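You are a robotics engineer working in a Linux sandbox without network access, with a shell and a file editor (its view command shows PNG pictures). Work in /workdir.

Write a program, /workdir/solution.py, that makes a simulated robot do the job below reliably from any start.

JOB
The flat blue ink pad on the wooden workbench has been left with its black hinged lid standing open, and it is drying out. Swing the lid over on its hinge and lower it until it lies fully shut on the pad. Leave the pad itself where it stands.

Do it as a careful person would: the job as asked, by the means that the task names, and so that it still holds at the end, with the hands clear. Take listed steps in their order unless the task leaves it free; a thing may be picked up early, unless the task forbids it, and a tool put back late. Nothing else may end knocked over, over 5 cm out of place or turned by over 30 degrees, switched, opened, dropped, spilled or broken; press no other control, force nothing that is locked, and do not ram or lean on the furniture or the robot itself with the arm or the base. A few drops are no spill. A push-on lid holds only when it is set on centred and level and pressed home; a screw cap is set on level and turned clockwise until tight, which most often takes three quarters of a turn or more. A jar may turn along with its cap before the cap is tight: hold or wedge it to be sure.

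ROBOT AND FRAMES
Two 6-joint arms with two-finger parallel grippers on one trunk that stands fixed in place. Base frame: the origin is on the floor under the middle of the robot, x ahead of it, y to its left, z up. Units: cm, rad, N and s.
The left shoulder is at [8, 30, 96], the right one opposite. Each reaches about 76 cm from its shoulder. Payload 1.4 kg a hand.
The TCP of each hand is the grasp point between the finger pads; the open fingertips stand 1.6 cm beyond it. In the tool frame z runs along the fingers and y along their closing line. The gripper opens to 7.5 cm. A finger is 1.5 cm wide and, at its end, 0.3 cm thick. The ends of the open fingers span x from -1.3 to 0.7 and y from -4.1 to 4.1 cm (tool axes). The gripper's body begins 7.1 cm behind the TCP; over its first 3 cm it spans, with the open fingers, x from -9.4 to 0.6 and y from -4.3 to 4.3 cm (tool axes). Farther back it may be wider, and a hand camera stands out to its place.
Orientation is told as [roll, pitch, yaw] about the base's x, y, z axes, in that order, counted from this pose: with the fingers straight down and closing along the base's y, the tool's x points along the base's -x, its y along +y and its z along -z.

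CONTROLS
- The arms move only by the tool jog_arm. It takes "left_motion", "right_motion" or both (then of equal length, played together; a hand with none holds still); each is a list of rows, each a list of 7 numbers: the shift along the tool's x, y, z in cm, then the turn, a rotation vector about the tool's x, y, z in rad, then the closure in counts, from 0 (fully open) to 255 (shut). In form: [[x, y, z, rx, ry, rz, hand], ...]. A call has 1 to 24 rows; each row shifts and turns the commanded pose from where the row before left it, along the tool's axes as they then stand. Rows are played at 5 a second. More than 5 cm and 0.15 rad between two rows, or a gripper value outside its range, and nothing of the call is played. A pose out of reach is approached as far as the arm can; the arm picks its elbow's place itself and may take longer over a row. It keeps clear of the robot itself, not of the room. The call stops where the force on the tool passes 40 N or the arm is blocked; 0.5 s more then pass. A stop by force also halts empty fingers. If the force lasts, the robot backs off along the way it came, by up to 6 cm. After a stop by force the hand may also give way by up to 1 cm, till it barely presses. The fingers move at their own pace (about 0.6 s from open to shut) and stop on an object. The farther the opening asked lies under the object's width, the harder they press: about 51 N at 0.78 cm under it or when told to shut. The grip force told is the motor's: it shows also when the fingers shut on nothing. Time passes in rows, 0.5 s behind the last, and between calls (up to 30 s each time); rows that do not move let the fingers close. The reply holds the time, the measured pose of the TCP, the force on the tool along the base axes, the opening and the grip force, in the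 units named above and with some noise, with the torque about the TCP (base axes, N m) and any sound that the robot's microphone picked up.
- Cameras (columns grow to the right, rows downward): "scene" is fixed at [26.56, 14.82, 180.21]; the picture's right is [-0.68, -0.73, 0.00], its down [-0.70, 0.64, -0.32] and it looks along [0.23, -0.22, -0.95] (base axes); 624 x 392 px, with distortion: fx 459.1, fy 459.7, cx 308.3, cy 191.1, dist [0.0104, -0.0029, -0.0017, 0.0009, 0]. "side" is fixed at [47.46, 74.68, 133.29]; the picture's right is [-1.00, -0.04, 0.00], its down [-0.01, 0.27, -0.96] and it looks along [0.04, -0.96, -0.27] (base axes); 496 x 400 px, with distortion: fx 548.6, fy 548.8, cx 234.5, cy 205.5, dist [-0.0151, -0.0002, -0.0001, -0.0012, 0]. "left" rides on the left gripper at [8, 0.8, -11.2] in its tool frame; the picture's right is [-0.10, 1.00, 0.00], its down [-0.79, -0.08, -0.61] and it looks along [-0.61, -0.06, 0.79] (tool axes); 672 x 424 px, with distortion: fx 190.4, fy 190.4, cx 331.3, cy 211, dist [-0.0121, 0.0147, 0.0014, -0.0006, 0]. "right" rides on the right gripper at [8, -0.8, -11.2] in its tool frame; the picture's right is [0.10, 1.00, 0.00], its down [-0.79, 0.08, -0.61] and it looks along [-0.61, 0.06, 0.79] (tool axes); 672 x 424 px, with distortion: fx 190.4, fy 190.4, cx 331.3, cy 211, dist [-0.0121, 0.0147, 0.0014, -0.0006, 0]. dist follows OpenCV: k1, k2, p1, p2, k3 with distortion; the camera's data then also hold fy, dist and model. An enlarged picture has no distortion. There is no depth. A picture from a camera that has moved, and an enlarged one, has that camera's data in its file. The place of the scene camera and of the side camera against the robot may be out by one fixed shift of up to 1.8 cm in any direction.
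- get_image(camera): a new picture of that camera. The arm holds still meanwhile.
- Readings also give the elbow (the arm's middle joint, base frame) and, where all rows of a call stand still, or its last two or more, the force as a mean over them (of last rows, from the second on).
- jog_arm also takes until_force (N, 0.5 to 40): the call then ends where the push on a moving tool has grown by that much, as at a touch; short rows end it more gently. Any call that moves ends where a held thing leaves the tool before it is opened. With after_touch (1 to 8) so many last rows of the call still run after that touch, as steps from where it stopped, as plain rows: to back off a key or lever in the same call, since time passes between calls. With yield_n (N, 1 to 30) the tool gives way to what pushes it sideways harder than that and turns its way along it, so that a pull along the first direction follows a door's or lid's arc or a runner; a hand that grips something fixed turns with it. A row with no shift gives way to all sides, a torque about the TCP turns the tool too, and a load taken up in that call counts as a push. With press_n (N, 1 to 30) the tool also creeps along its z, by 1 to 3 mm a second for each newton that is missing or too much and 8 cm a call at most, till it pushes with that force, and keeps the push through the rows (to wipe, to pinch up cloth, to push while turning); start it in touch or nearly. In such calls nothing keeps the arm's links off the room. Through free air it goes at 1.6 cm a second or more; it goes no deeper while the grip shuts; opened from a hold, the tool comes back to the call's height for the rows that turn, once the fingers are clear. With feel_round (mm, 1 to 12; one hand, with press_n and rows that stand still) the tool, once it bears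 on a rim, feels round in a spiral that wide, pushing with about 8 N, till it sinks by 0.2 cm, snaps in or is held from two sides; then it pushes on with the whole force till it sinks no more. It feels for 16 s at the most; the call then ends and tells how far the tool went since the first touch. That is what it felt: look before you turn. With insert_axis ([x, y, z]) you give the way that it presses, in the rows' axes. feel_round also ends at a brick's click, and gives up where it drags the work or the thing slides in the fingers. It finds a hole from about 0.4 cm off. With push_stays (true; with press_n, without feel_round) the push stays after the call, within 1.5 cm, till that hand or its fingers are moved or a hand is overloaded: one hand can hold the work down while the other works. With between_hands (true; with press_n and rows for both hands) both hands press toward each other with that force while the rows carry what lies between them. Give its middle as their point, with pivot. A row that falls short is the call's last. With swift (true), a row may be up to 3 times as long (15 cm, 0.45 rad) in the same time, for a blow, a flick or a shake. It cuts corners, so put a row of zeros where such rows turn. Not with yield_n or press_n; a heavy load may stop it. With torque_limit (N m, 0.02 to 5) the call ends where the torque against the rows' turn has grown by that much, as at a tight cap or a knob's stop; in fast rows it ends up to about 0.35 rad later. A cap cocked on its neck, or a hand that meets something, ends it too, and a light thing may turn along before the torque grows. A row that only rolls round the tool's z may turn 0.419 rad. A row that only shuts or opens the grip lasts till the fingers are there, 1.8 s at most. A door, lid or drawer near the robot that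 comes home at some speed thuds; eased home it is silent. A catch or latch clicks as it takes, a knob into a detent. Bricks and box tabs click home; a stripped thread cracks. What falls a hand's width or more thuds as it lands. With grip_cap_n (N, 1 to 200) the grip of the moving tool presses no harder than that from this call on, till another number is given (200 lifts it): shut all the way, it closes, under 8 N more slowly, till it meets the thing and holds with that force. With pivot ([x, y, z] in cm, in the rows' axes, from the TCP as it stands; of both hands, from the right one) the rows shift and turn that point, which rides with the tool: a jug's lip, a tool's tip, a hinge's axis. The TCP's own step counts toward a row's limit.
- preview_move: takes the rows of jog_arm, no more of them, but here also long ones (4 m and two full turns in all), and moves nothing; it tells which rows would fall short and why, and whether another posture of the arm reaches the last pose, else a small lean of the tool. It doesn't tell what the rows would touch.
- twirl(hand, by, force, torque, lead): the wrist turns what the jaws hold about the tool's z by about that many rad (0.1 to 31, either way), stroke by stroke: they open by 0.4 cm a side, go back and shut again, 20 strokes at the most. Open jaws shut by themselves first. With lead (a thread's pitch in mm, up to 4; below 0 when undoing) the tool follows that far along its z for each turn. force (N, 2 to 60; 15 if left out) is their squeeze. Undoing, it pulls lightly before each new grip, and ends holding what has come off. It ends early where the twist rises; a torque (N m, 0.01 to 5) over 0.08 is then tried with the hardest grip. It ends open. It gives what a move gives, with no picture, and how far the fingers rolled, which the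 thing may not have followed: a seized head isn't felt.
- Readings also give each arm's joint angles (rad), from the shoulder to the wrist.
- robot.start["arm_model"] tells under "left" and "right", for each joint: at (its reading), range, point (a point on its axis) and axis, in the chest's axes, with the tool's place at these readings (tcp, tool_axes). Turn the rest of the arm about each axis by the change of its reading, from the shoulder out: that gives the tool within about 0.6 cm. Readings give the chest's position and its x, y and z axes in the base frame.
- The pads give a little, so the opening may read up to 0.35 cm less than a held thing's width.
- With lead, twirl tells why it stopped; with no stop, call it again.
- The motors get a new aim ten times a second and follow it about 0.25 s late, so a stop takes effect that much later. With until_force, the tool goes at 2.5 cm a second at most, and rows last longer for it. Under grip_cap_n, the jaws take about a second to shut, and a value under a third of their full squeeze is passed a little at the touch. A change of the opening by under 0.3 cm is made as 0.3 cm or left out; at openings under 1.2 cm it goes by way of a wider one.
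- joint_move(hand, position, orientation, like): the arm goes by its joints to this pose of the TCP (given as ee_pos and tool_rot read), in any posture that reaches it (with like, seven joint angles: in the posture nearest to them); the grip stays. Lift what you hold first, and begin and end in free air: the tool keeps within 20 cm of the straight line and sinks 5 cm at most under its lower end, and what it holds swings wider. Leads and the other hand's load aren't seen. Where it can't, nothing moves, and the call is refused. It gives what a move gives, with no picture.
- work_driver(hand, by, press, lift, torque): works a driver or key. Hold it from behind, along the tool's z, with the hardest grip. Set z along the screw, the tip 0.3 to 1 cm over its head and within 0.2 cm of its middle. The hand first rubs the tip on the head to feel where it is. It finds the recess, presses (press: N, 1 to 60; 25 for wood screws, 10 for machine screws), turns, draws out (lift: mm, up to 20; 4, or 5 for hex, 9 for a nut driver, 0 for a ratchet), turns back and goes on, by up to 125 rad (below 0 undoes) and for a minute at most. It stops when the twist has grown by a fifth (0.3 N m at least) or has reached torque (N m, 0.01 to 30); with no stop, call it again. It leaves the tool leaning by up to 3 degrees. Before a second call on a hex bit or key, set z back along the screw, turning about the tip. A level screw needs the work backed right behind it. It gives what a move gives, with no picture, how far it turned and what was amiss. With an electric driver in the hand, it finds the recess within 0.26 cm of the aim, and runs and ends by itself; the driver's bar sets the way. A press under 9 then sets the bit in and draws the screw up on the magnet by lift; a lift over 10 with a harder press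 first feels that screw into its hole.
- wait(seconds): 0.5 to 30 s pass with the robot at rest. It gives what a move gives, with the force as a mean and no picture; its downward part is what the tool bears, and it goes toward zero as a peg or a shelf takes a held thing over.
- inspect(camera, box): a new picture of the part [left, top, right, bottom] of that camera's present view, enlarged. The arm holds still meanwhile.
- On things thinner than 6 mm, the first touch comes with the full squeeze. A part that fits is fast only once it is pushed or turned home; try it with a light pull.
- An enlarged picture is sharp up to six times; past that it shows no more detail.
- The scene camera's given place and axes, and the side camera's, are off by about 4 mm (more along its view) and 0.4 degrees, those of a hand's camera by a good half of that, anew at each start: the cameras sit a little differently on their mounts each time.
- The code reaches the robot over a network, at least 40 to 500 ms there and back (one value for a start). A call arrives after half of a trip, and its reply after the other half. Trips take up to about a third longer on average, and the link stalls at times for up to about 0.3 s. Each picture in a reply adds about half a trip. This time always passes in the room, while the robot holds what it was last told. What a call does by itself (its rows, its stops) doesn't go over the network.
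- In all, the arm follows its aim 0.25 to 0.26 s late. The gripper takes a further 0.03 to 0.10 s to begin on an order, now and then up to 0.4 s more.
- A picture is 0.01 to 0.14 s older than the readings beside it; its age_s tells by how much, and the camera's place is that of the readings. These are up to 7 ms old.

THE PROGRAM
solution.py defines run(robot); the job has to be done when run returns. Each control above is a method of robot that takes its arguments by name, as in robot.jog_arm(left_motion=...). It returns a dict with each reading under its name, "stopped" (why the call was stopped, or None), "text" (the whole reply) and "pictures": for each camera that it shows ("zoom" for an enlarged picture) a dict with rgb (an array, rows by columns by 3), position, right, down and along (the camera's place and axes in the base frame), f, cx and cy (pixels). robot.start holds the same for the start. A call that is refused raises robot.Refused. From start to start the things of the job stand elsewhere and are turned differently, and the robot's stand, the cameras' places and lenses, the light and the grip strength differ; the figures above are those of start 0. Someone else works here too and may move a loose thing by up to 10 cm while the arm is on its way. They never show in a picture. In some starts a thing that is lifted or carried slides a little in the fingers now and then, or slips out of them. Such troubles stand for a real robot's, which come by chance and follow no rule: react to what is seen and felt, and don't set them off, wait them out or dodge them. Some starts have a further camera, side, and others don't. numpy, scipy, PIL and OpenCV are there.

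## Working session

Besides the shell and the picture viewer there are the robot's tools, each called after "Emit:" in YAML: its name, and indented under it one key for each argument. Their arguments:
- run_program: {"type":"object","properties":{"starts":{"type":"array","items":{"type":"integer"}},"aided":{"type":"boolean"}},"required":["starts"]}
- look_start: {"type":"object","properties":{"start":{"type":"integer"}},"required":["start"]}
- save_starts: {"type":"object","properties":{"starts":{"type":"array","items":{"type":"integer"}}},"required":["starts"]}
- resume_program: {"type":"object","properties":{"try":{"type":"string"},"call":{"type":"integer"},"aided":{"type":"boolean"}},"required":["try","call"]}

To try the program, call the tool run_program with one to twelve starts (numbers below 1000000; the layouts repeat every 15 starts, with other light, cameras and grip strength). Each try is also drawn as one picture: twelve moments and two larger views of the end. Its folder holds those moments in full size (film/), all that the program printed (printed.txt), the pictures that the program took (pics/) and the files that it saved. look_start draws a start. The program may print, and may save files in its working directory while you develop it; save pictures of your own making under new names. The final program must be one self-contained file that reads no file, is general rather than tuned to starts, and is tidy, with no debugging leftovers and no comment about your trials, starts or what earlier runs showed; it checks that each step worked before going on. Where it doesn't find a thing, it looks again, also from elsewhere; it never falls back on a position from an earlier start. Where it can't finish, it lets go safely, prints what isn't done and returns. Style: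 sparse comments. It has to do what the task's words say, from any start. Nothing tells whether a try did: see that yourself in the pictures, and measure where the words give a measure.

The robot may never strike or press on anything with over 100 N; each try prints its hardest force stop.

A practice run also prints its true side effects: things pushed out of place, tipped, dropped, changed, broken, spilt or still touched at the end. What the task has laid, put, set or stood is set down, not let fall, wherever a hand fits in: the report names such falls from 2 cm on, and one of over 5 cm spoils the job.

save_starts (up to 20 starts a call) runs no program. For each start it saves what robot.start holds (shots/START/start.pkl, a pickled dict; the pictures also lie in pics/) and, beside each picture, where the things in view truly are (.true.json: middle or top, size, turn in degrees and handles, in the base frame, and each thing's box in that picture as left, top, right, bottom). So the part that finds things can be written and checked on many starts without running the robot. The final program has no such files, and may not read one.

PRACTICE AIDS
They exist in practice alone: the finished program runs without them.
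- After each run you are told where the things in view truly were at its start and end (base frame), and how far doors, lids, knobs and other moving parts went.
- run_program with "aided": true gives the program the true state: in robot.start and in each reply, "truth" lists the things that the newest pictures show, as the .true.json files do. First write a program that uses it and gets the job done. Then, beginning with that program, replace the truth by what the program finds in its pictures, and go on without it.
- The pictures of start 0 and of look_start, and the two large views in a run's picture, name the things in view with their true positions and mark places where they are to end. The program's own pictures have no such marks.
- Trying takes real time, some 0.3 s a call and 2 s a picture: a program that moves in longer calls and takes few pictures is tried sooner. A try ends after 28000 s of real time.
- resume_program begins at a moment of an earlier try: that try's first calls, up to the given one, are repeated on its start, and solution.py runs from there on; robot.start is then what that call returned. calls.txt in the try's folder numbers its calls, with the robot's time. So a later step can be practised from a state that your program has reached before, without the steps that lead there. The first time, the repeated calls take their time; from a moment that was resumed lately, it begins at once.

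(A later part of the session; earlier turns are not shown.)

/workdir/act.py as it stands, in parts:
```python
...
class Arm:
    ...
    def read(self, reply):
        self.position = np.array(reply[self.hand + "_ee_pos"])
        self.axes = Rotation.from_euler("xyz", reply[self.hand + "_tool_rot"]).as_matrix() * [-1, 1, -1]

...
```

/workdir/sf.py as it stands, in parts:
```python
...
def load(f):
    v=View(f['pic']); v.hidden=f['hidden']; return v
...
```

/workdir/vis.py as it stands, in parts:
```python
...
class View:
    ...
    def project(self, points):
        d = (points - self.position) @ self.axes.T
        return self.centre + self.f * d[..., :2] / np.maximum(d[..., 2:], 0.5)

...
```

View /workdir/m.png

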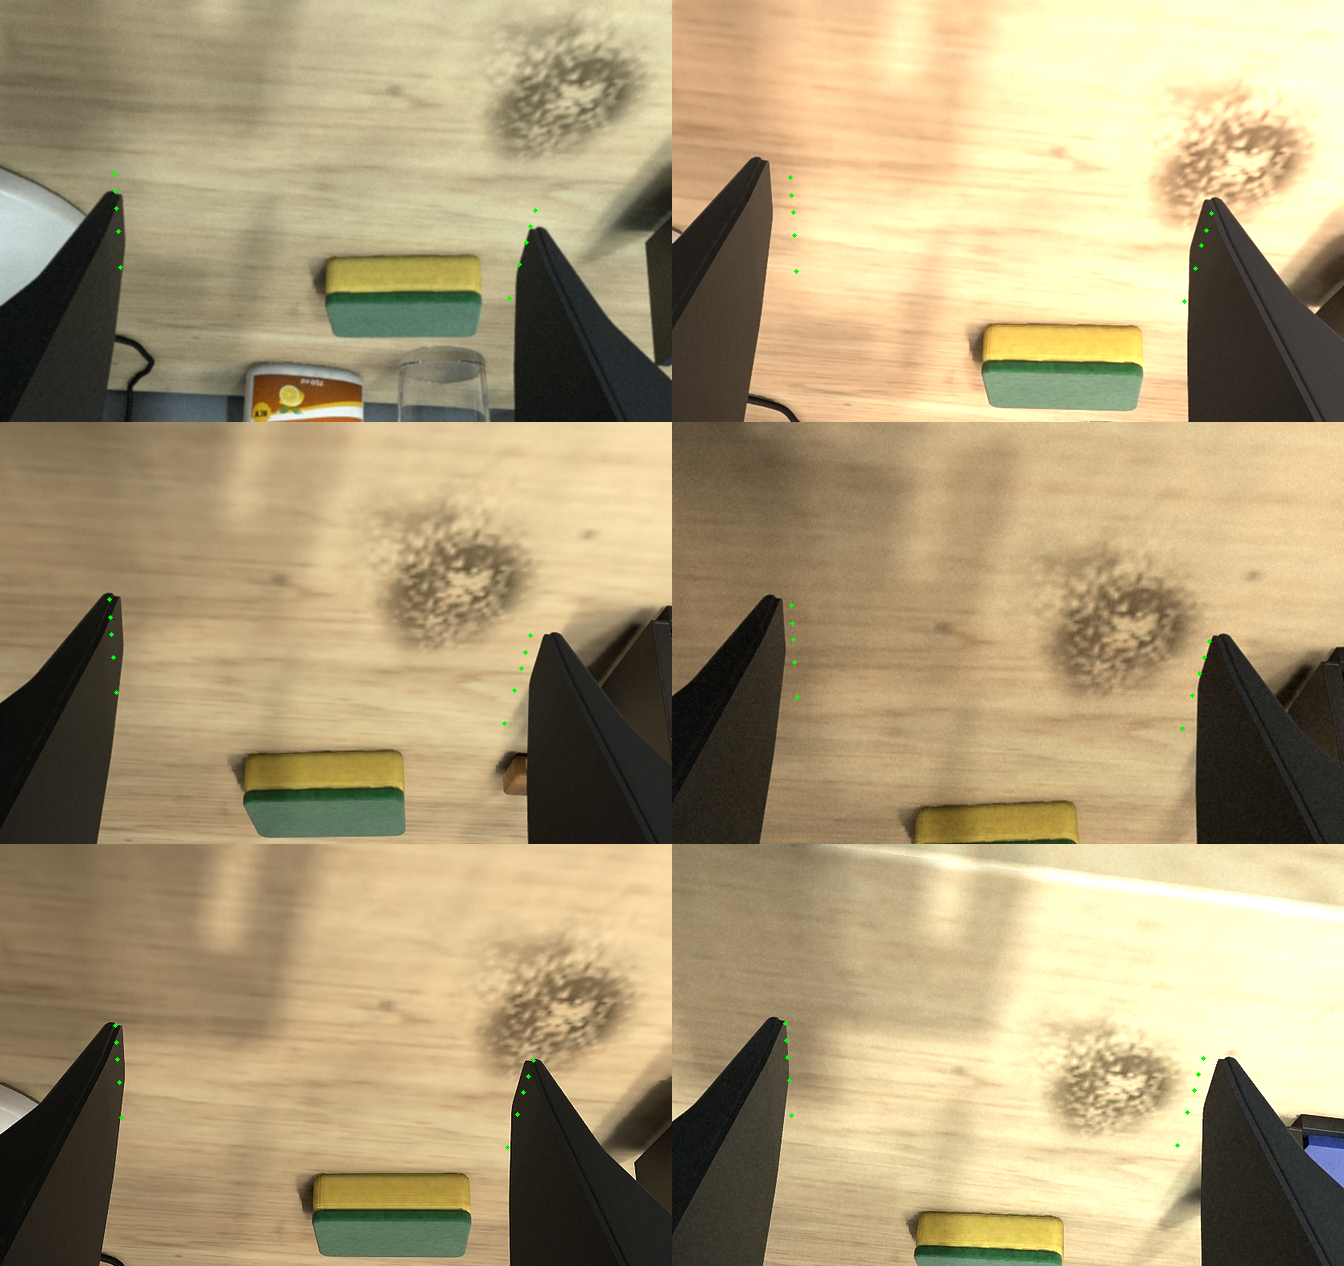

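```bash
cd /workdir && ls && cat build.sh && cat head.py && cat vis.py
```

```text
act.py
build.sh
calib.py
dev.py
fr.py
head.py
kin.py
m.png
m0.png
m1.png
m2.png
mont.py
ov.py
pics
refit.py
runs
sf.py
shots
slack.py
solution.py
start0
summ.py
t_plan.py
tp.py
vis.py
#!/bin/bash
# usage: build.sh [dev [extra python]]
cd /workdir
{ cat head.py; echo; cat vis.py; echo; echo; cat act.py; if [ "$1" = dev ]; then cat dev.py; echo "VERBOSE=False"; echo -e "$2"; fi; } > solution.py
python3 -c "import ast;ast.parse(open('solution.py').read())"
"""Shuts the ink pad: the fingers straddle the lid, swing it over and let it down on the lower one."""
import cv2
import numpy as np
from scipy import ndimage
from scipy.optimize import least_squares
from scipy.spatial.transform import Rotation

# Pad frame: origin in the middle of the hinge, x along it, y toward the pad's front, z up.
HALF, WIDTH = 5.5, 7.2
BASE = np.array([[-HALF, 0, -0.8], [HALF, WIDTH, 0]])
FELT = np.array([[-5.05, 0.5, 0], [5.05, 6.7, 0.55]])
LID = np.array([[-HALF, 0, 0], [HALF, WIDTH, 0.7]])
UP = np.array([0.0, 0.0, 1.0])

# What a pixel shows; each black face has a label of its own, from BLACK upward.
HIDDEN, BLUE, BENCH, BLUE_SIDE, BLACK = range(5)


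def turn(vector):
    return Rotation.from_rotvec(vector).as_matrix()


def turn_between(a, b):
    return Rotation.from_matrix(b @ a.T).as_rotvec()


def edge_samples(box, spacing=0.3):
    points, directions = [], []
    for k in range(3):
        i, j = (k + 1) % 3, (k + 2) % 3
        n = max(2, int((box[1, k] - box[0, k]) / spacing))
        for a in box[:, i]:
            for b in box[:, j]:
                p = np.zeros((n, 3))
                p[:, i], p[:, j] = a, b
                p[:, k] = box[0, k] + (np.arange(n) + 0.5) / n * (box[1, k] - box[0, k])
                points.append(p)
                directions.append(np.tile(np.eye(3)[k], (n, 1)))
    return np.vstack(points), np.vstack(directions)


class Pad:
    SAMPLES = [edge_samples(box) for box in (BASE, FELT, LID)]

    def __init__(self, origin, axes, angle):
        self.origin, self.axes, self.angle = np.array(origin, float), axes, angle
        self.box_axes = axes, axes, axes @ turn([angle, 0, 0])

    def moved(self, d):
        return Pad(self.origin + d[:3], turn(d[3:6]) @ self.axes, self.angle + d[6])

    def opened(self, angle):
        return Pad(self.origin, self.axes, angle)

    def world(self, local):
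        return self.origin + np.asarray(local, float) @ self.axes.T

    def local(self, point):
        return (point - self.origin) @ self.axes

    def edges(self, slide=0.0):
        return self.origin + np.vstack([(points + slide * directions) @ axes.T
                                        for (points, directions), axes in zip(self.SAMPLES, self.box_axes)])


class View:
    def __init__(self, picture):
        self.rgb = picture["rgb"].astype(np.float32)
        self.position = np.array(picture["position"], float)
        u, _, vt = np.linalg.svd([picture["right"], picture["down"], picture["along"]])
        self.axes = u @ vt
        self.f = picture["f"]
        self.centre = np.array([picture["cx"], picture["cy"]])
        self.size = np.array(self.rgb.shape[1::-1])
        self.hidden = np.zeros(self.rgb.shape[:2], np.uint8)
        r, g, b = cv2.GaussianBlur(self.rgb, (0, 0), 1.0).transpose(2, 0, 1)
        self.light = np.log((r + g) / 2 + 12)
        self.blue_light = np.log(b + 12)
        self.blueness = np.log((b + 12) / (np.maximum(r, g) + 12))

    def project(self, points):
        d = (points - self.position) @ self.axes.T
        return self.centre + self.f * d[..., :2] / np.maximum(d[..., 2:], 0.5)

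    def rays(self, pixels):
        flat = (pixels - self.centre) / self.f
        return np.concatenate([flat, np.ones_like(flat[..., :1])], -1) @ self.axes

    def sample(self, image, pixels, order=1):
        return ndimage.map_coordinates(image, [pixels[..., 1], pixels[..., 0]], order=order, mode="nearest")

    def labels(self, pad, pixels):
        rays = self.rays(pixels)
        label, nearest = np.full(len(pixels), BENCH), np.full(len(pixels), np.inf)
        faces = BLACK + np.arange(3), np.array([BLUE_SIDE, BLUE_SIDE, BLUE]), BLACK + np.arange(3, 6)
        for box, axes, face in zip((BASE, FELT, LID), pad.box_axes, faces):
            t = (box[:, None] - (self.position - pad.origin) @ axes) / (rays @ axes + 1e-12)
            enter, leave = t.min(0).max(1), t.max(0).min(1)
            hit = (enter < leave) & (enter > 0) & (enter < nearest)
            label[hit], nearest[hit] = face[t.min(0).argmax(1)][hit], enter[hit]
        outside = ((pixels < 2) | (pixels > self.size - 3)).any(1)
        label[outside | (self.sample(self.hidden, pixels, 0) > 0)] = HIDDEN
        return label


def match_edges(view, pad, reach):
    """Finds, across each visible edge of the model, where the picture has such an edge."""
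    pixels = view.project(pad.edges())
    tangents = view.project(pad.edges(0.05)) - pixels
    lengths = np.linalg.norm(tangents, axis=1) + 1e-9
    tangents /= lengths[:, None]
    normals = tangents[:, ::-1] * [1, -1]
    a, a_far, b, b_far = (view.labels(pad, pixels + k * normals) for k in (0.05, 2.0, -0.05, -2.0))
    normals[a > b] *= -1
    ahead, behind = np.minimum(a, b), np.maximum(a, b)
    crease = ahead >= BLACK
    wide = (np.minimum(a, BLACK) == np.minimum(a_far, BLACK)) & (np.minimum(b, BLACK) == np.minimum(b_far, BLACK))
    usable = (a != b) & (ahead != HIDDEN) & np.where(crease, (a == a_far) & (b == b_far) & (reach < 6), wide)
    index = np.flatnonzero(usable)
    pixels, tangents, normals, ahead, behind, crease = (
        v[index] for v in (pixels, tangents, normals, ahead, behind, crease))

    steps = np.arange(-reach - 6, reach + 6.01, 0.5)
    lines = pixels[:, None] + steps[:, None] * normals[:, None]
    profiles = np.zeros(lines.shape[:2])
    for image, these in ((view.light, (ahead == BENCH) | crease),
                         (view.blueness, (ahead == BLUE) & (behind == BENCH)),
                         (view.blue_light, np.isin(ahead, (BLUE, BLUE_SIDE)) & (behind != BENCH))):
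        for k in (-2.5, 0, 2.5):
            profiles[these] += view.sample(image, lines[these] + k * tangents[these, None]) / 3

    # Sharp steps count; the soft rims of shadows cancel out.
    sharp, soft = (2 * ndimage.gaussian_filter1d(profiles, s, order=1, mode="nearest") for s in (1.5, 6))
    slope = np.where(crease[:, None], np.abs(sharp), np.maximum(sharp, -0.3 * sharp)) - np.abs(soft)
    slope, steps = slope[:, 12:-12], steps[12:-12]
    best = np.clip((slope * np.exp(-0.5 * (steps / (0.7 * reach)) ** 2)).argmax(1), 1, len(steps) - 2)
    left, peak, right = (slope[np.arange(len(best)), best + k] for k in (-1, 0, 1))
    offset = steps[best] + 0.25 * np.clip((right - left) / np.maximum(2 * peak - left - right, 1e-6), -2, 2)
    lengths = np.minimum(lengths[index] / np.percentile(lengths, 60), 1) * np.where(crease, 0.5, 1)
    return index, pixels + offset[:, None] * normals, normals, np.clip(peak / 0.04, 0, 1), lengths, crease


def fit(view, guess, prior, spread, reaches):
    """Fits pose and lid angle to the edges; gives the pad, the share of its outline found, and a score."""
    d = np.r_[guess.origin - prior.origin, turn_between(prior.axes, guess.axes), guess.angle - prior.angle]
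    for reach in reaches:
        index, targets, normals, clarity, lengths, crease = match_edges(view, prior.moved(d), reach)
        if np.sum(~crease) < 20:
            return guess, 0.0, -np.inf

        def misses(x):
            return ((view.project(prior.moved(x).edges()[index]) - targets) * normals).sum(1)

        def cost(x):
            e = misses(x) / max(0.8, reach / 5)
            return np.r_[np.sign(e) * np.sqrt(clarity * lengths * np.log1p(e * e)), 2 * x / spread]

        d = least_squares(cost, d, x_scale=spread, max_nfev=8).x
    found = lengths * np.clip(2 * clarity, 0, 1) * np.exp(-0.5 * (misses(d) / 1.3) ** 2)
    outline = lengths[~crease].sum()
    return prior.moved(d), found[~crease].sum() / outline, found.sum() - 0.5 * outline - 0.5 * np.sum((d / spread) ** 2)


def best_fit(view, guesses, spread, tries):
    """Fits from each guess, then from small changes to the best one so far."""
    fits = [(*fit(view, guess, guess, spread, reaches), guess)
            for guess in guesses for reaches in ((16, 10, 7, 5, 3, 3), (7, 5, 3, 3))]
    best = max(fits, key=lambda f: f[2])
    rng = np.random.default_rng(0)
    jitter = np.minimum(spread, [0.3, 0.2, 0.2, 0.02, 0.03, 0.03, 0.05])
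    for k in range(tries):
        guess = best[3 * (k % 2)].moved(jitter * rng.normal(size=7))
        best = max(best, (*fit(view, guess, best[3], spread, (10, 7, 5, 3, 3)), best[3]), key=lambda f: f[2])
    return best[:2]


def blue_patches(view):
    mask = cv2.morphologyEx((view.blueness > 0.27).astype(np.uint8), cv2.MORPH_OPEN, np.ones((3, 3), np.uint8))
    _, labels, stats, _ = cv2.connectedComponentsWithStats(mask)
    order = 1 + np.argsort(-stats[1:, cv2.CC_STAT_AREA])
    return [np.argwhere(labels == k)[:, ::-1].astype(float) for k in order[:4] if stats[k, cv2.CC_STAT_AREA] > 120]


def shift_onto(view, pad, patch):
    """Shifts the model until its felt has the place and size of a blue patch."""
    for _ in range(3):
        outline = view.project(pad.edges())
        low, high = np.maximum(outline.min(0), 0), np.minimum(outline.max(0), view.size)
        if (high - low < 4).any():
            break
        grid = np.mgrid[low[0]:high[0]:2, low[1]:high[1]:2].reshape(2, -1).T
        felt = grid[np.isin(view.labels(pad, grid), (BLUE, BLUE_SIDE))]
        if len(felt) < 10:
            break
        depth = (pad.world(FELT.mean(0)) - view.position) @ view.axes[2]
        ratio = np.clip(np.sqrt(felt.var(0).sum() / patch.var(0).sum()), 0.8, 1.25)
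        shift = depth * (ratio * view.rays(patch.mean(0)) - view.rays(felt.mean(0)))
        pad = Pad(pad.origin + shift, pad.axes, pad.angle)
    return pad
```

```bash
cd /workdir && cat act.py && cat dev.py && cat slack.py
```

```text
GRIP_SPAN, TIP_AHEAD = 7.5, 1.6
TIP_RADIUS = 5.8
SWING_GAP, LOWER_GAP = 3.3, 5.0
GRIP_DEPTH = 2.1
RELEASE_HEIGHT = 0.6
SHUT = np.radians(3)
LEVEL_SPREAD = np.array([3, 3, 3, 0.01, 0.01, 0.2, 0.5])
FIRST_SPREAD = np.array([3, 3, 3, 0.1, 0.1, 0.1, 0.15])
TRACK_SPREAD = np.array([0.4, 0.4, 0.4, 0.012, 0.012, 0.012, 0.3])


class Setback(Exception):
    """A step did not work out; the hand backs off and the job is looked at afresh."""


def enlarge(robot, camera, whole, points, margin):
    pixels = whole.project(points)
    half = np.maximum(np.ptp(pixels, axis=0) / 2 + margin, whole.size / 12)
    half = np.minimum(max(half / whole.size), 0.5) * whole.size
    middle = np.clip((pixels.min(0) + pixels.max(0)) / 2, half, whole.size - half)
    box = [int(round(v)) for v in (*(middle - half), *(middle + half))]
    return View(robot.inspect(camera=camera, box=box)["pictures"]["zoom"])


def level_guesses(view, patch):
    """Pads lying level whose felt would look like this patch, with the hinge on either long side."""
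    rays = view.rays(patch)
    flat = rays[:, :2] / np.maximum(-rays[:, 2:], 0.05)
    corners = cv2.boxPoints(cv2.minAreaRect((100 * flat).astype(np.float32))) / 100
    long_side = max(corners[1] - corners[0], corners[2] - corners[1], key=np.linalg.norm)
    drop = 2 * FELT[1, 0] / np.linalg.norm(long_side)
    middle = view.position + drop * np.r_[corners.mean(0), -1]
    guesses = []
    for flip in (0, np.pi):
        axes = turn(UP * (np.arctan2(long_side[1], long_side[0]) + flip))
        origin = middle - axes @ [0, WIDTH / 2, FELT[1, 2]]
        guesses += [Pad(origin, axes, angle) for angle in np.radians([65, 95, 125, 170])]
    return guesses


def survey(robot, known=None):
    """Finds the pad with a fixed camera; None if it is not to be seen."""
    for camera in ("scene", "side"):
        if camera not in robot.start["pictures"]:
            continue
        whole = View(robot.get_image(camera=camera)["pictures"][camera])
        spots = [level_guesses(whole, patch) for patch in blue_patches(whole)]
        if known is not None:
            spots.append([known.opened(angle) for angle in np.radians([0, 15, 35])])
        for guesses in spots:
            view = enlarge(robot, camera, whole, np.vstack([g.edges() for g in guesses]), 6)
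            patches = [p for p in blue_patches(view) if len(p) > 2000]
            if patches:
                guesses = guesses + [shift_onto(view, g, patches[0]) for g in level_guesses(view, patches[0])]
            pad, share = best_fit(view, guesses, LEVEL_SPREAD, 6)
            if share > 0.7:
                return pad
    return None


class Arm:
    JOINTS = [0, 1, 3, 4, 5, 6]

    def __init__(self, robot, hand):
        self.robot, self.hand = robot, hand
        self.model = {k: np.array(v) for k, v in robot.start["arm_model"][hand].items()}
        self.chest_axes = np.array(robot.start["chest axes"]).T
        self.chest = np.array(robot.start["chest position"])
        self.shoulder = self.chest + self.chest_axes @ self.model["point"][0]
        self.camera = View(robot.start["pictures"][hand])
        self.read(robot.start)
        self.home = self.position, self.axes
        self.mount = (self.camera.position - self.position) @ self.axes, self.camera.axes @ self.axes
        self.gap = GRIP_SPAN

    def read(self, reply):
        self.position = np.array(reply[self.hand + "_ee_pos"])
        self.axes = Rotation.from_euler("xyz", reply[self.hand + "_tool_rot"]).as_matrix() * [-1, 1, -1]

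    def reaches(self, poses):
        m = self.model
        low, high = m["range"][self.JOINTS].T + [[0.1], [-0.1]]
        low[2] = 0.45

        def misses(joints, position, axes):
            p, r = m["tcp"], m["tool_axes"].T
            for k, q in zip(self.JOINTS[::-1], joints[::-1]):
                step = turn(m["axis"][k] * (q - m["at"][k]))
                p, r = m["point"][k] + step @ (p - m["point"][k]), step @ r
            return np.r_[self.chest + self.chest_axes @ p - position, 20 * turn_between(self.chest_axes @ r, axes)]

        first = np.clip(m["at"][self.JOINTS], low, high)
        return all(least_squares(misses, first, bounds=(low, high), args=pose[:2], max_nfev=40).cost < 1e-3
                   for pose in poses)

    def follow(self, poses, step=3.0):
        """Moves through (position, axes, gap); counting from the readings makes up for the joints' lag."""
        rows, position, axes = [], self.position, self.axes
        for goal, goal_axes, gap in poses:
            spin = axes.T @ turn_between(axes, goal_axes)
            n = int(np.ceil(max(np.linalg.norm(goal - position) / step, np.linalg.norm(spin) / 0.1, 1)))
            for k in range(1, n + 1):
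                closure = 255 * (1 - (self.gap + (gap - self.gap) * k / n) / GRIP_SPAN)
                rows.append([*((goal - position) @ axes / n).tolist(), *(spin / n).tolist(), int(round(closure))])
                axes = axes @ turn(spin / n)
            position, self.gap = goal, gap
        for k in range(0, len(rows), 24):
            reply = self.robot.jog_arm(**{self.hand + "_motion": rows[k:k + 24]})
            self.read(reply)
            if reply["stopped"]:
                raise Setback("the arm stopped: %s" % reply["stopped"])
        if np.linalg.norm(self.position - position) > 3:
            raise Setback("the arm fell short of its pose")

    def look(self, points, margin):
        """An enlarged picture of these points from the hand, with the fingers masked out."""
        self.read(self.robot.wait(seconds=0.5))
        self.camera.position = self.position + self.axes @ self.mount[0]
        self.camera.axes = self.mount[1] @ self.axes.T
        view = enlarge(self.robot, self.hand, self.camera, points, margin)
        finger = np.array([[x, y, z] for x, y, z in [(0.9, -0.2, 1.8), (0.9, 0.6, 1.8), (-0.9, -0.2, 1.8),
                           (-0.9, 0.6, 1.8), (0.9, -0.2, -7), (0.9, 3.4, -7), (-9, -0.2, -7), (-9, 3.4, -7)]])
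        for side in (-1, 1):
            corners = self.position + ((finger + [0, self.gap / 2, 0]) * [1, side, 1]) @ self.axes.T
            cv2.fillConvexPoly(view.hidden, cv2.convexHull(view.project(corners).astype(np.int32)), 1)
        return view


class Fork:
    """The open fingers at the lid's near side edge, placed by the tip of the inner one."""

    def __init__(self, arm, pad, tilt, skew):
        self.arm, self.pad, self.tilt = arm, pad, tilt
        self.inward = np.sign(pad.axes[:, 0] @ (pad.origin - arm.shoulder))
        self.heading = turn(UP * skew) @ [self.inward, 0, 0]
        self.lid_start = pad.angle

    def pose(self, depth, out, height, roll, gap):
        """The tip lies depth past the side edge, out from the hinge and height above it."""
        along = self.heading * np.sin(self.tilt) - UP * np.cos(self.tilt)
        above = self.heading * np.cos(self.tilt) + UP * np.sin(self.tilt)
        x = -(self.inward * np.cross(UP, self.heading) * np.cos(roll) + above * np.sin(roll))
        y = np.cross(along, x)
        tip = np.array([self.inward * (depth - HALF), out, height])
        centre = tip - TIP_AHEAD * along - self.inward * y * gap / 2
        return self.pad.world(centre), self.pad.axes @ np.column_stack([x, y, along]), gap

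    def on_arc(self, depth, angle):
        roll = min(angle + np.radians(8), np.radians(100))
        return self.pose(depth, TIP_RADIUS * np.cos(angle), TIP_RADIUS * np.sin(angle), roll, SWING_GAP)

    def lookout(self):
        return self.pose(-6, 3, 10, np.radians(80), SWING_GAP)

    def level(self, depth, height):
        return self.pose(depth, 6.0, height, 0.0, LOWER_GAP)

    def key_poses(self):
        return [self.lookout(), self.on_arc(GRIP_DEPTH, self.pad.angle - 0.2), self.on_arc(GRIP_DEPTH, 0.8),
                self.level(2.2, 1.8), self.level(-4, 1)]

    def tip(self):
        """Where the inner fingertip is now: depth, out and height."""
        arm = self.arm
        x, y, z = self.pad.local(arm.position + arm.axes @ [0, self.inward * arm.gap / 2, TIP_AHEAD])
        return np.array([self.inward * x + HALF, y, z])

    def sight(self):
        view = self.arm.look(self.pad.edges(), 55)
        guesses = [self.pad] + [shift_onto(view, self.pad, patch) for patch in blue_patches(view)[:2]]
        pad, share = best_fit(view, guesses, FIRST_SPREAD, 12)
        if share < 0.7:
            raise Setback("the hand camera does not find the pad")
        self.pad = pad

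    def track(self, *lid_angles):
        guesses = [self.pad.opened(angle) for angle in lid_angles or [self.pad.angle]]
        view = self.arm.look(np.vstack([g.edges() for g in guesses]), 18)
        pad, share = best_fit(view, guesses, TRACK_SPREAD, 8)
        if share < 0.55 or np.linalg.norm(pad.origin - self.pad.origin) > 2:
            raise Setback("the pad is not where it was")
        self.pad = pad

    def straddle(self):
        self.arm.follow([self.lookout()])
        self.sight()
        for depth in (-3.0, -1.2, GRIP_DEPTH):
            for _ in range(4):
                angle = self.pad.angle - np.radians(13)
                self.arm.follow([self.on_arc(depth, angle)], 1.0)
                self.track()
                goal = [depth, TIP_RADIUS * np.cos(angle), TIP_RADIUS * np.sin(angle)]
                if np.linalg.norm(self.tip() - goal) < (1.5 if depth < -2 else 0.6):
                    break
            else:
                raise Setback("the fingers do not line up with the lid")

    def resting_angle(self):
        """The lid's angle if it lies on the inner finger."""
        depth, out, height = self.tip()
        if depth < 0:
            return 0.0
        slant = np.arctan2(height, out)
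        return slant + (depth / np.tan(self.tilt) * np.cos(slant) + 0.1) / np.hypot(out, height)

    def swing(self):
        start, end = self.pad.angle - np.radians(13), np.radians(24)
        angles = np.linspace(start, end, 2 + int((start - end) / np.radians(20)))
        for a, b in zip(angles, angles[1:]):
            self.arm.follow([self.on_arc(GRIP_DEPTH, angle) for angle in np.linspace(a, b, 9)[1:]])
            lowest = self.resting_angle()
            self.track(*lowest + np.radians([-5, 2, 9, 16, 23]))
            if not np.radians(-10) < self.pad.angle - lowest < np.radians(30):
                raise Setback("the lid does not follow the fingers")

    def lower(self):
        self.arm.follow([self.level(GRIP_DEPTH, 2.3)], 0.25)
        self.track(*self.resting_angle() + np.radians([-6, 0, 6]))
        for depths in ([1.85, 1.6, 1.4, 1.2], [1.0, 0.8, 0.6], [0.45, 0.3, 0.15, 0, -0.15, -0.3, -0.6, -1.0]):
            for depth in depths:
                height = np.interp(depth, [0.2, 0.8, GRIP_DEPTH], [RELEASE_HEIGHT, RELEASE_HEIGHT + 0.5, 2.3])
                self.arm.follow([self.level(depth, height)])
            self.track(*self.resting_angle() + np.radians([-6, 0, 6]))

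    def draw_back(self):
        self.arm.follow([self.level(-4, 2.5)], 1.0)


def plan(arms, pad):
    """Picks the arm and the tool's lean with which every step is in reach."""
    arms = sorted(arms, key=lambda arm: np.linalg.norm(pad.origin - arm.shoulder))
    for tilt in np.radians([55, 62, 68]):
        for skew in np.radians([0, 15, -15, 28, -28]):
            for arm in arms:
                fork = Fork(arm, pad, tilt, skew)
                if arm.reaches(fork.key_poses()):
                    return fork
    return None


def raised(arm):
    position, axes = arm.home
    return position + [2, 0, 16], turn([0, -0.45, 0]) @ axes, SWING_GAP


def run(robot):
    arms = [Arm(robot, hand) for hand in ("right", "left")]
    pad = survey(robot)
    fork = plan(arms, pad)
    arm = fork.arm
    arm.follow([(arm.position + 8 * UP, arm.axes, SWING_GAP), raised(arm)])
    fork.straddle()
    fork.swing()
    fork.lower()
    fork.draw_back()
    fork.track(0.0)
    arm.follow([(arm.position + 8 * UP, arm.axes, arm.gap), raised(arm)])
    survey(robot, pad)


import pickle, time
np.set_printoptions(precision=2, suppress=True, linewidth=200)
_run, _best = run, best_fit
FITS, STATE, PAD = [], {}, False
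def _desc(p): return f"{p.origin} rot {np.degrees(Rotation.from_matrix(p.axes).as_rotvec()).round(1)} ang {np.degrees(p.angle):.1f}"
def best_fit(view, guesses, spread, tries):
    t = time.process_time(); pad, share = _best(view, guesses, spread, tries)
    pic = dict(rgb=view.rgb.astype(np.uint8), position=view.position, right=view.axes[0], down=view.axes[1], along=view.axes[2], f=view.f, cx=view.centre[0], cy=view.centre[1])
    FITS.append(dict(pic=pic, hidden=view.hidden, guesses=[(g.origin, g.axes, g.angle) for g in guesses], spread=spread, pad=(pad.origin, pad.axes, pad.angle), share=share, true=STATE.get('lid')))
    tip = ''
    f = STATE.get('fork')
    if f is not None and spread is not LEVEL_SPREAD:
        old, f.pad = f.pad, pad; tip = f.tip(); f.pad = old
    print(f"fit{len(FITS)-1} {_desc(pad)} true {STATE.get('lid')} sh {share:.2f} tip {tip} {time.process_time()-t:.1f}s")
    return pad, share
_follow = Arm.follow
def _f(self, poses, step=3.0):
    try: _follow(self, poses, step)
    finally:
        f = STATE.get('fork')
        if VERBOSE or STATE.get('heard'): print('   mv tip', f.tip() if f else None, 'rest %.1f' % np.degrees(f.resting_angle()) if f else '', 'lid', STATE.get('lid'), STATE.get('pad'), STATE.pop('heard', ''))
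Arm.follow = _f
_plan = plan
def plan(*a):
    f = STATE['fork'] = _plan(*a)
    if f: print('plan', f.arm.hand, round(np.degrees(f.tilt)), f.heading)
    return f
class Proxy:
    def __init__(s, r): s.r = r; s.start = r.start; s.Refused = r.Refused
    def __getattr__(s, n):
        def call(**kw):
            rep = getattr(s.r, n)(**kw)
            for t in rep.get('truth', []):
                if t['name'] == 'ink pad lid': STATE['lid'] = t['now']
                if t['name'] == 'ink pad': STATE['pad'] = (t['centre'], t['yaw'])
            odd = [l for l in rep['text'].split('\n') if 'heard' in l or 'reach' in l]
            if odd: print('   !!', n, odd); STATE['heard'] = 'HEARD'
            return rep
        return call
def run(robot):
    try: _run(Proxy(robot))
    finally:
        pickle.dump(FITS, open('fits.pkl', 'wb'))
        pass
import numpy as np
def face():
    P=[]
    for z in np.arange(1.6,-6,-0.05):
        hi=min(0.7,0.4+(1.6-z)*0.5); lo=-0.45-(1.6-z)*0.55 if z>0 else -1.33+z*0.9
        for x in np.linspace(lo,hi,12): P.append((x,z-1.6))
    return np.array(P)
F=face()
def limits(depth,Y,Z,rho,gap,th=55):
    th,rho=np.radians([th,rho]); z=np.array([np.sin(th),0,-np.cos(th)]); U=np.array([np.cos(th),0,np.sin(th)]); Yv=np.array([0,1.,0])
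    N=-Yv*np.sin(rho)+U*np.cos(rho); x=-(Yv*np.cos(rho)+U*np.sin(rho))
    inner=np.array([depth,Y,Z])+F[:,:1]*x+F[:,1:]*z; outer=inner+gap*N
    def pol(P):
        r=np.hypot(P[:,1],P[:,2]); k=(P[:,0]>0)&(r<7.2); return r[k],np.arctan2(P[k,2],P[k,1])
    r,a=pol(inner); lo=np.degrees(a.max()) if len(a) else np.nan
    r,a=pol(outer); hi=np.degrees((a-np.arcsin(0.62/r)).min()) if len(a) else np.nan
    return round(lo,1),round(hi,1)
if __name__=='__main__':
  for D,gap,R in((1.6,2.6,5.8),(2.2,3.2,5.8),(2.2,3.2,5.4)):
    print('D',D,'gap',gap,R)
    for phi in (80,65,50,40,30,25,20,16):
        p=np.radians(phi); print(phi,[(rho,*map(float,limits(D,R*np.cos(p),R*np.sin(p),rho,gap))) for rho in (phi+10,phi,phi-10,max(phi-20,0))])
```

```bash
cd /workdir && cat > t_tips.py <<'E'
import pickle,glob,cv2,numpy as np
rows=[]
for d in sorted(glob.glob('runs/008_start*')):
    T=pickle.load(open(d+'/tips.pkl','rb'))
    rows.append(np.hstack([t[0]['rgb'] for t in T]))
    print(d,[(t[0]['rgb'].shape,t[3]) for t in T])
im=np.vstack(rows[:3]); im2=np.vstack(rows[3:])
cv2.imwrite('m.png',cv2.resize(np.hstack([im,im2]),None,fx=0.7,fy=0.7)[...,::-1])
E
python3 t_tips.py; tail -25 solution.py
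```

```text
runs/008_start0 [((422, 672, 3), 7.49), ((422, 672, 3), 3.02)]
runs/008_start1 [((422, 672, 3), 7.5), ((422, 672, 3), 3.04)]
runs/008_start2 [((422, 672, 3), 7.51), ((422, 672, 3), 3.04)]
runs/008_start3 [((422, 672, 3), 7.5), ((422, 672, 3), 3.05)]
runs/008_start5 [((422, 672, 3), 7.5), ((422, 672, 3), 3.0)]
runs/008_start8 [((422, 672, 3), 7.5), ((422, 672, 3), 3.02)]
            rep = getattr(s.r, n)(**kw)
            for t in rep.get('truth', []):
                if t['name'] == 'ink pad lid': STATE['lid'] = t['now']
                if t['name'] == 'ink pad': STATE['pad'] = (t['centre'], t['yaw'])
            odd = [l for l in rep['text'].split('\n') if 'heard' in l or 'reach' in l]
            if odd: print('   !!', n, odd); STATE['heard'] = 'HEARD'
            return rep
        return call
def run(robot):
    try: _run(Proxy(robot))
    finally:
        pickle.dump(FITS, open('fits.pkl', 'wb'))
        pass
VERBOSE=False

def run(robot):
    arm=Arm(robot,'right'); out=[]
    arm.follow([(arm.position+8*UP,arm.axes,7.5),(*raised(arm)[:2],7.5)])
    for gap in (7.5,3.0):
        arm.follow([(arm.position,arm.axes,gap)])
        r=robot.wait(seconds=0.5); arm.read(r)
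        z=robot.inspect(camera='right',box=[256,140,412,238])['pictures']['zoom']
        out.append((z,arm.position,arm.axes,r['right_opening']))
    pickle.dump(out,open('tips.pkl','wb'))
```

View /workdir/m.png

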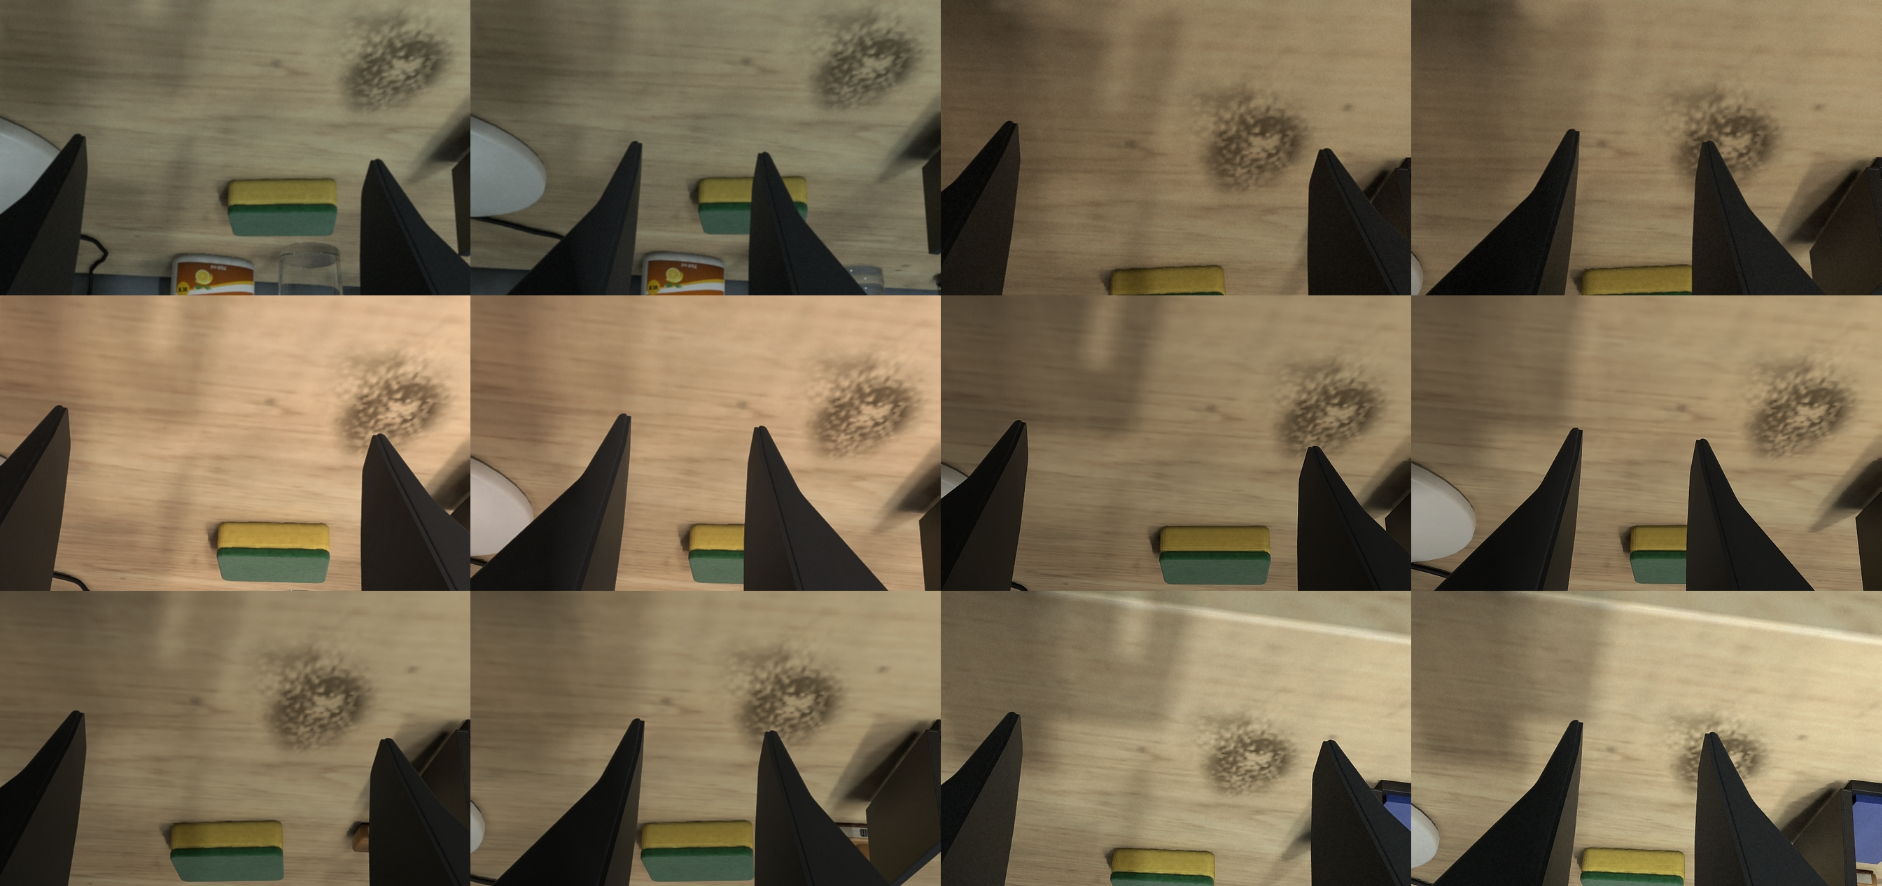

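```bash
cd /workdir && cat > t_tips.py <<'E'
import pickle,glob,cv2,numpy as np,sys
exec(open('head.py').read()+open('vis.py').read())
np.set_printoptions(precision=2,suppress=True,linewidth=200)
def apex(view, expected):
    reach = int(0.065 * view.f)
    left, top = np.maximum(expected.astype(int) - reach, 0)
    window = view.light[top:top + 5 * reach // 2, left:left + 2 * reach]
    dark = window < 0.55 * np.percentile(window, 3) + 0.45 * np.percentile(window, 75)
    labels, _ = ndimage.label(ndimage.binary_opening(dark, iterations=2))
    finger = np.argwhere(labels == labels[-1, window[-1].argmin()])[:, ::-1] + [left, top]
    summit = finger[:, 1].min()
    return np.array([finger[finger[:, 1] < summit + 6, 0].mean(), summit])
crops=[]
for d in sorted(sum([glob.glob(f'runs/{r}_start*') for r in sys.argv[1:]],[])):
    T=pickle.load(open(d+'/tips.pkl','rb'))
    obs=[]
    for z,p,A,o in T:
        v=View(z)
        for s in (-1,1):
            e=v.project(p+A@[0.7,s*(o/2+0.15),1.6]); a=apex(v,e); obs.append((v,p,A,o,s,a))
            c=z['rgb'].copy(); cv2.circle(c,tuple(a.round().astype(int)),1,(255,0,0),-1); x,y=a.astype(int); crops.append(cv2.resize(c[y-25:y+45,x-35:x+35],None,fx=2,fy=2))
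    def res(x,ob): return np.concatenate([v.project(p+A@(np.array([0.7,s*(o/2+(x[3] if len(x)>3 else 0.15)),1.6])+x[:3]))-a for v,p,A,o,s,a in ob])
    r=least_squares(res,np.zeros(4),args=(obs,)); r2=least_squares(res,np.zeros(3),args=(obs[:2],))
    print(d,r.x,r.fun,'| one',r2.x,r2.fun, (obs[0][0].position-obs[0][1])@obs[0][2])
while len(crops)%12: crops.append(crops[0]*0)
cv2.imwrite('m.png',np.vstack([np.hstack(crops[k:k+12]) for k in range(0,len(crops),12)])[...,::-1])
E
python3 t_tips.py 008
```

```text
runs/008_start0 [-0.52  0.08  0.26  0.18] [ 1.12 -0.69  1.11 -0.47 -1.16  0.9  -1.07  0.27] | one [-0.46  0.05  0.14] [ 0.01 -0.1  -0.01  0.1 ] [  7.93  -0.81 -11.06]
runs/008_start1 [ 0.57 -0.14  0.22  0.09] [ -2.54  18.1    0.63 -18.69  -0.7   18.74   2.68 -19.01] | one [ 0.46 -0.11  0.42] [ -1.59  18.09   1.64 -18.69] [  7.96  -0.88 -11.08]
runs/008_start2 [-0.29  0.17  1.13  0.32] [  6.17 -11.04   1.97  37.77  -4.2  -12.8   -4.   -13.17] | one [0.19 0.04 0.72] [  2.12 -24.21  -2.19  24.99] [  8.    -0.71 -11.07]
runs/008_start3 [ 0.31 -0.05  0.14  0.21] [ -4.95  33.5   -1.2  -12.2    3.07 -11.35   3.13 -10.69] | one [ 0.58 -0.02  0.05] [ -1.94  22.29   2.01 -23.03] [  8.12  -0.85 -11.09]
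runs/008_start5 [-0.23 -0.    0.44  0.17] [ 0.29  0.07  0.31  0.04 -0.28 -0.25 -0.32  0.14] | one [-0.19 -0.01  0.38] [-0.    0.02  0.   -0.02] [  8.08  -0.79 -11.13]
runs/008_start8 [-0.08  0.06  0.74  0.3 ] [  6.36 -12.22   2.31  38.06  -4.29 -12.55  -4.38 -12.46] | one [ 0.36 -0.07  0.38] [  2.17 -24.92  -2.24  25.72] [  8.05  -0.74 -11.13]
```

View /workdir/m.png

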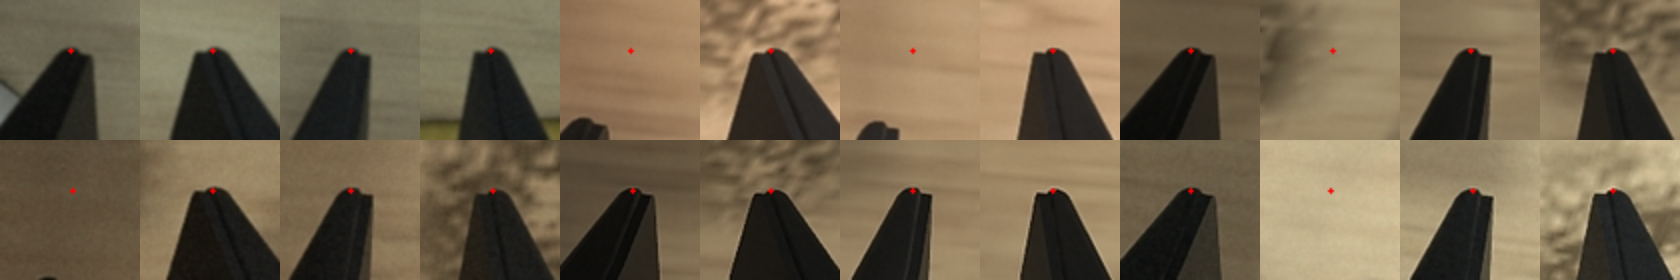

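```bash
cd /workdir && python3 - <<'E'
s=open('t_tips.py').read()
s=s.replace("labels == labels[-1, window[-1].argmin()]","labels == 1 + np.bincount(labels.ravel(), minlength=2)[1:].argmax()")
open('t_tips.py','w').write(s)
E
python3 t_tips.py 008
```

```text
runs/008_start0 [-0.52  0.08  0.26  0.18] [ 1.12 -0.69  1.11 -0.47 -1.16  0.9  -1.07  0.27] | one [-0.46  0.05  0.14] [ 0.01 -0.1  -0.01  0.1 ] [  7.93  -0.81 -11.06]
runs/008_start1 [ 0.49 -0.3  -0.31  0.16] [ 0.51  1.19  0.69 -0.39 -0.62 -0.03 -0.57 -0.81] | one [ 0.51 -0.32 -0.34] [-0.07  0.77  0.07 -0.8 ] [  7.96  -0.88 -11.08]
runs/008_start2 [ 0.14  0.19 -0.09  0.17] [ 0.03  0.9   0.1   0.02 -0.09 -0.19 -0.04 -0.74] | one [ 0.18  0.18 -0.16] [-0.04  0.42  0.04 -0.44] [  8.    -0.71 -11.07]
runs/008_start3 [ 0.38 -0.11 -0.39  0.15] [-0.24  0.51 -0.14 -0.86  0.21 -0.08  0.17  0.41] | one [ 0.39 -0.1  -0.4 ] [-0.06  0.67  0.06 -0.7 ] [  8.12  -0.85 -11.09]
runs/008_start5 [-0.23 -0.    0.44  0.17] [ 0.29  0.07  0.31  0.04 -0.28 -0.25 -0.32  0.14] | one [-0.19 -0.01  0.38] [-0.    0.02  0.   -0.02] [  8.08  -0.79 -11.13]
runs/008_start8 [ 0.35  0.09 -0.48  0.16] [-0.12 -0.13 -0.1  -0.45  0.11  0.32  0.11  0.25] | one [ 0.36  0.09 -0.51] [-0.01  0.16  0.01 -0.16] [  8.05  -0.74 -11.13]
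```

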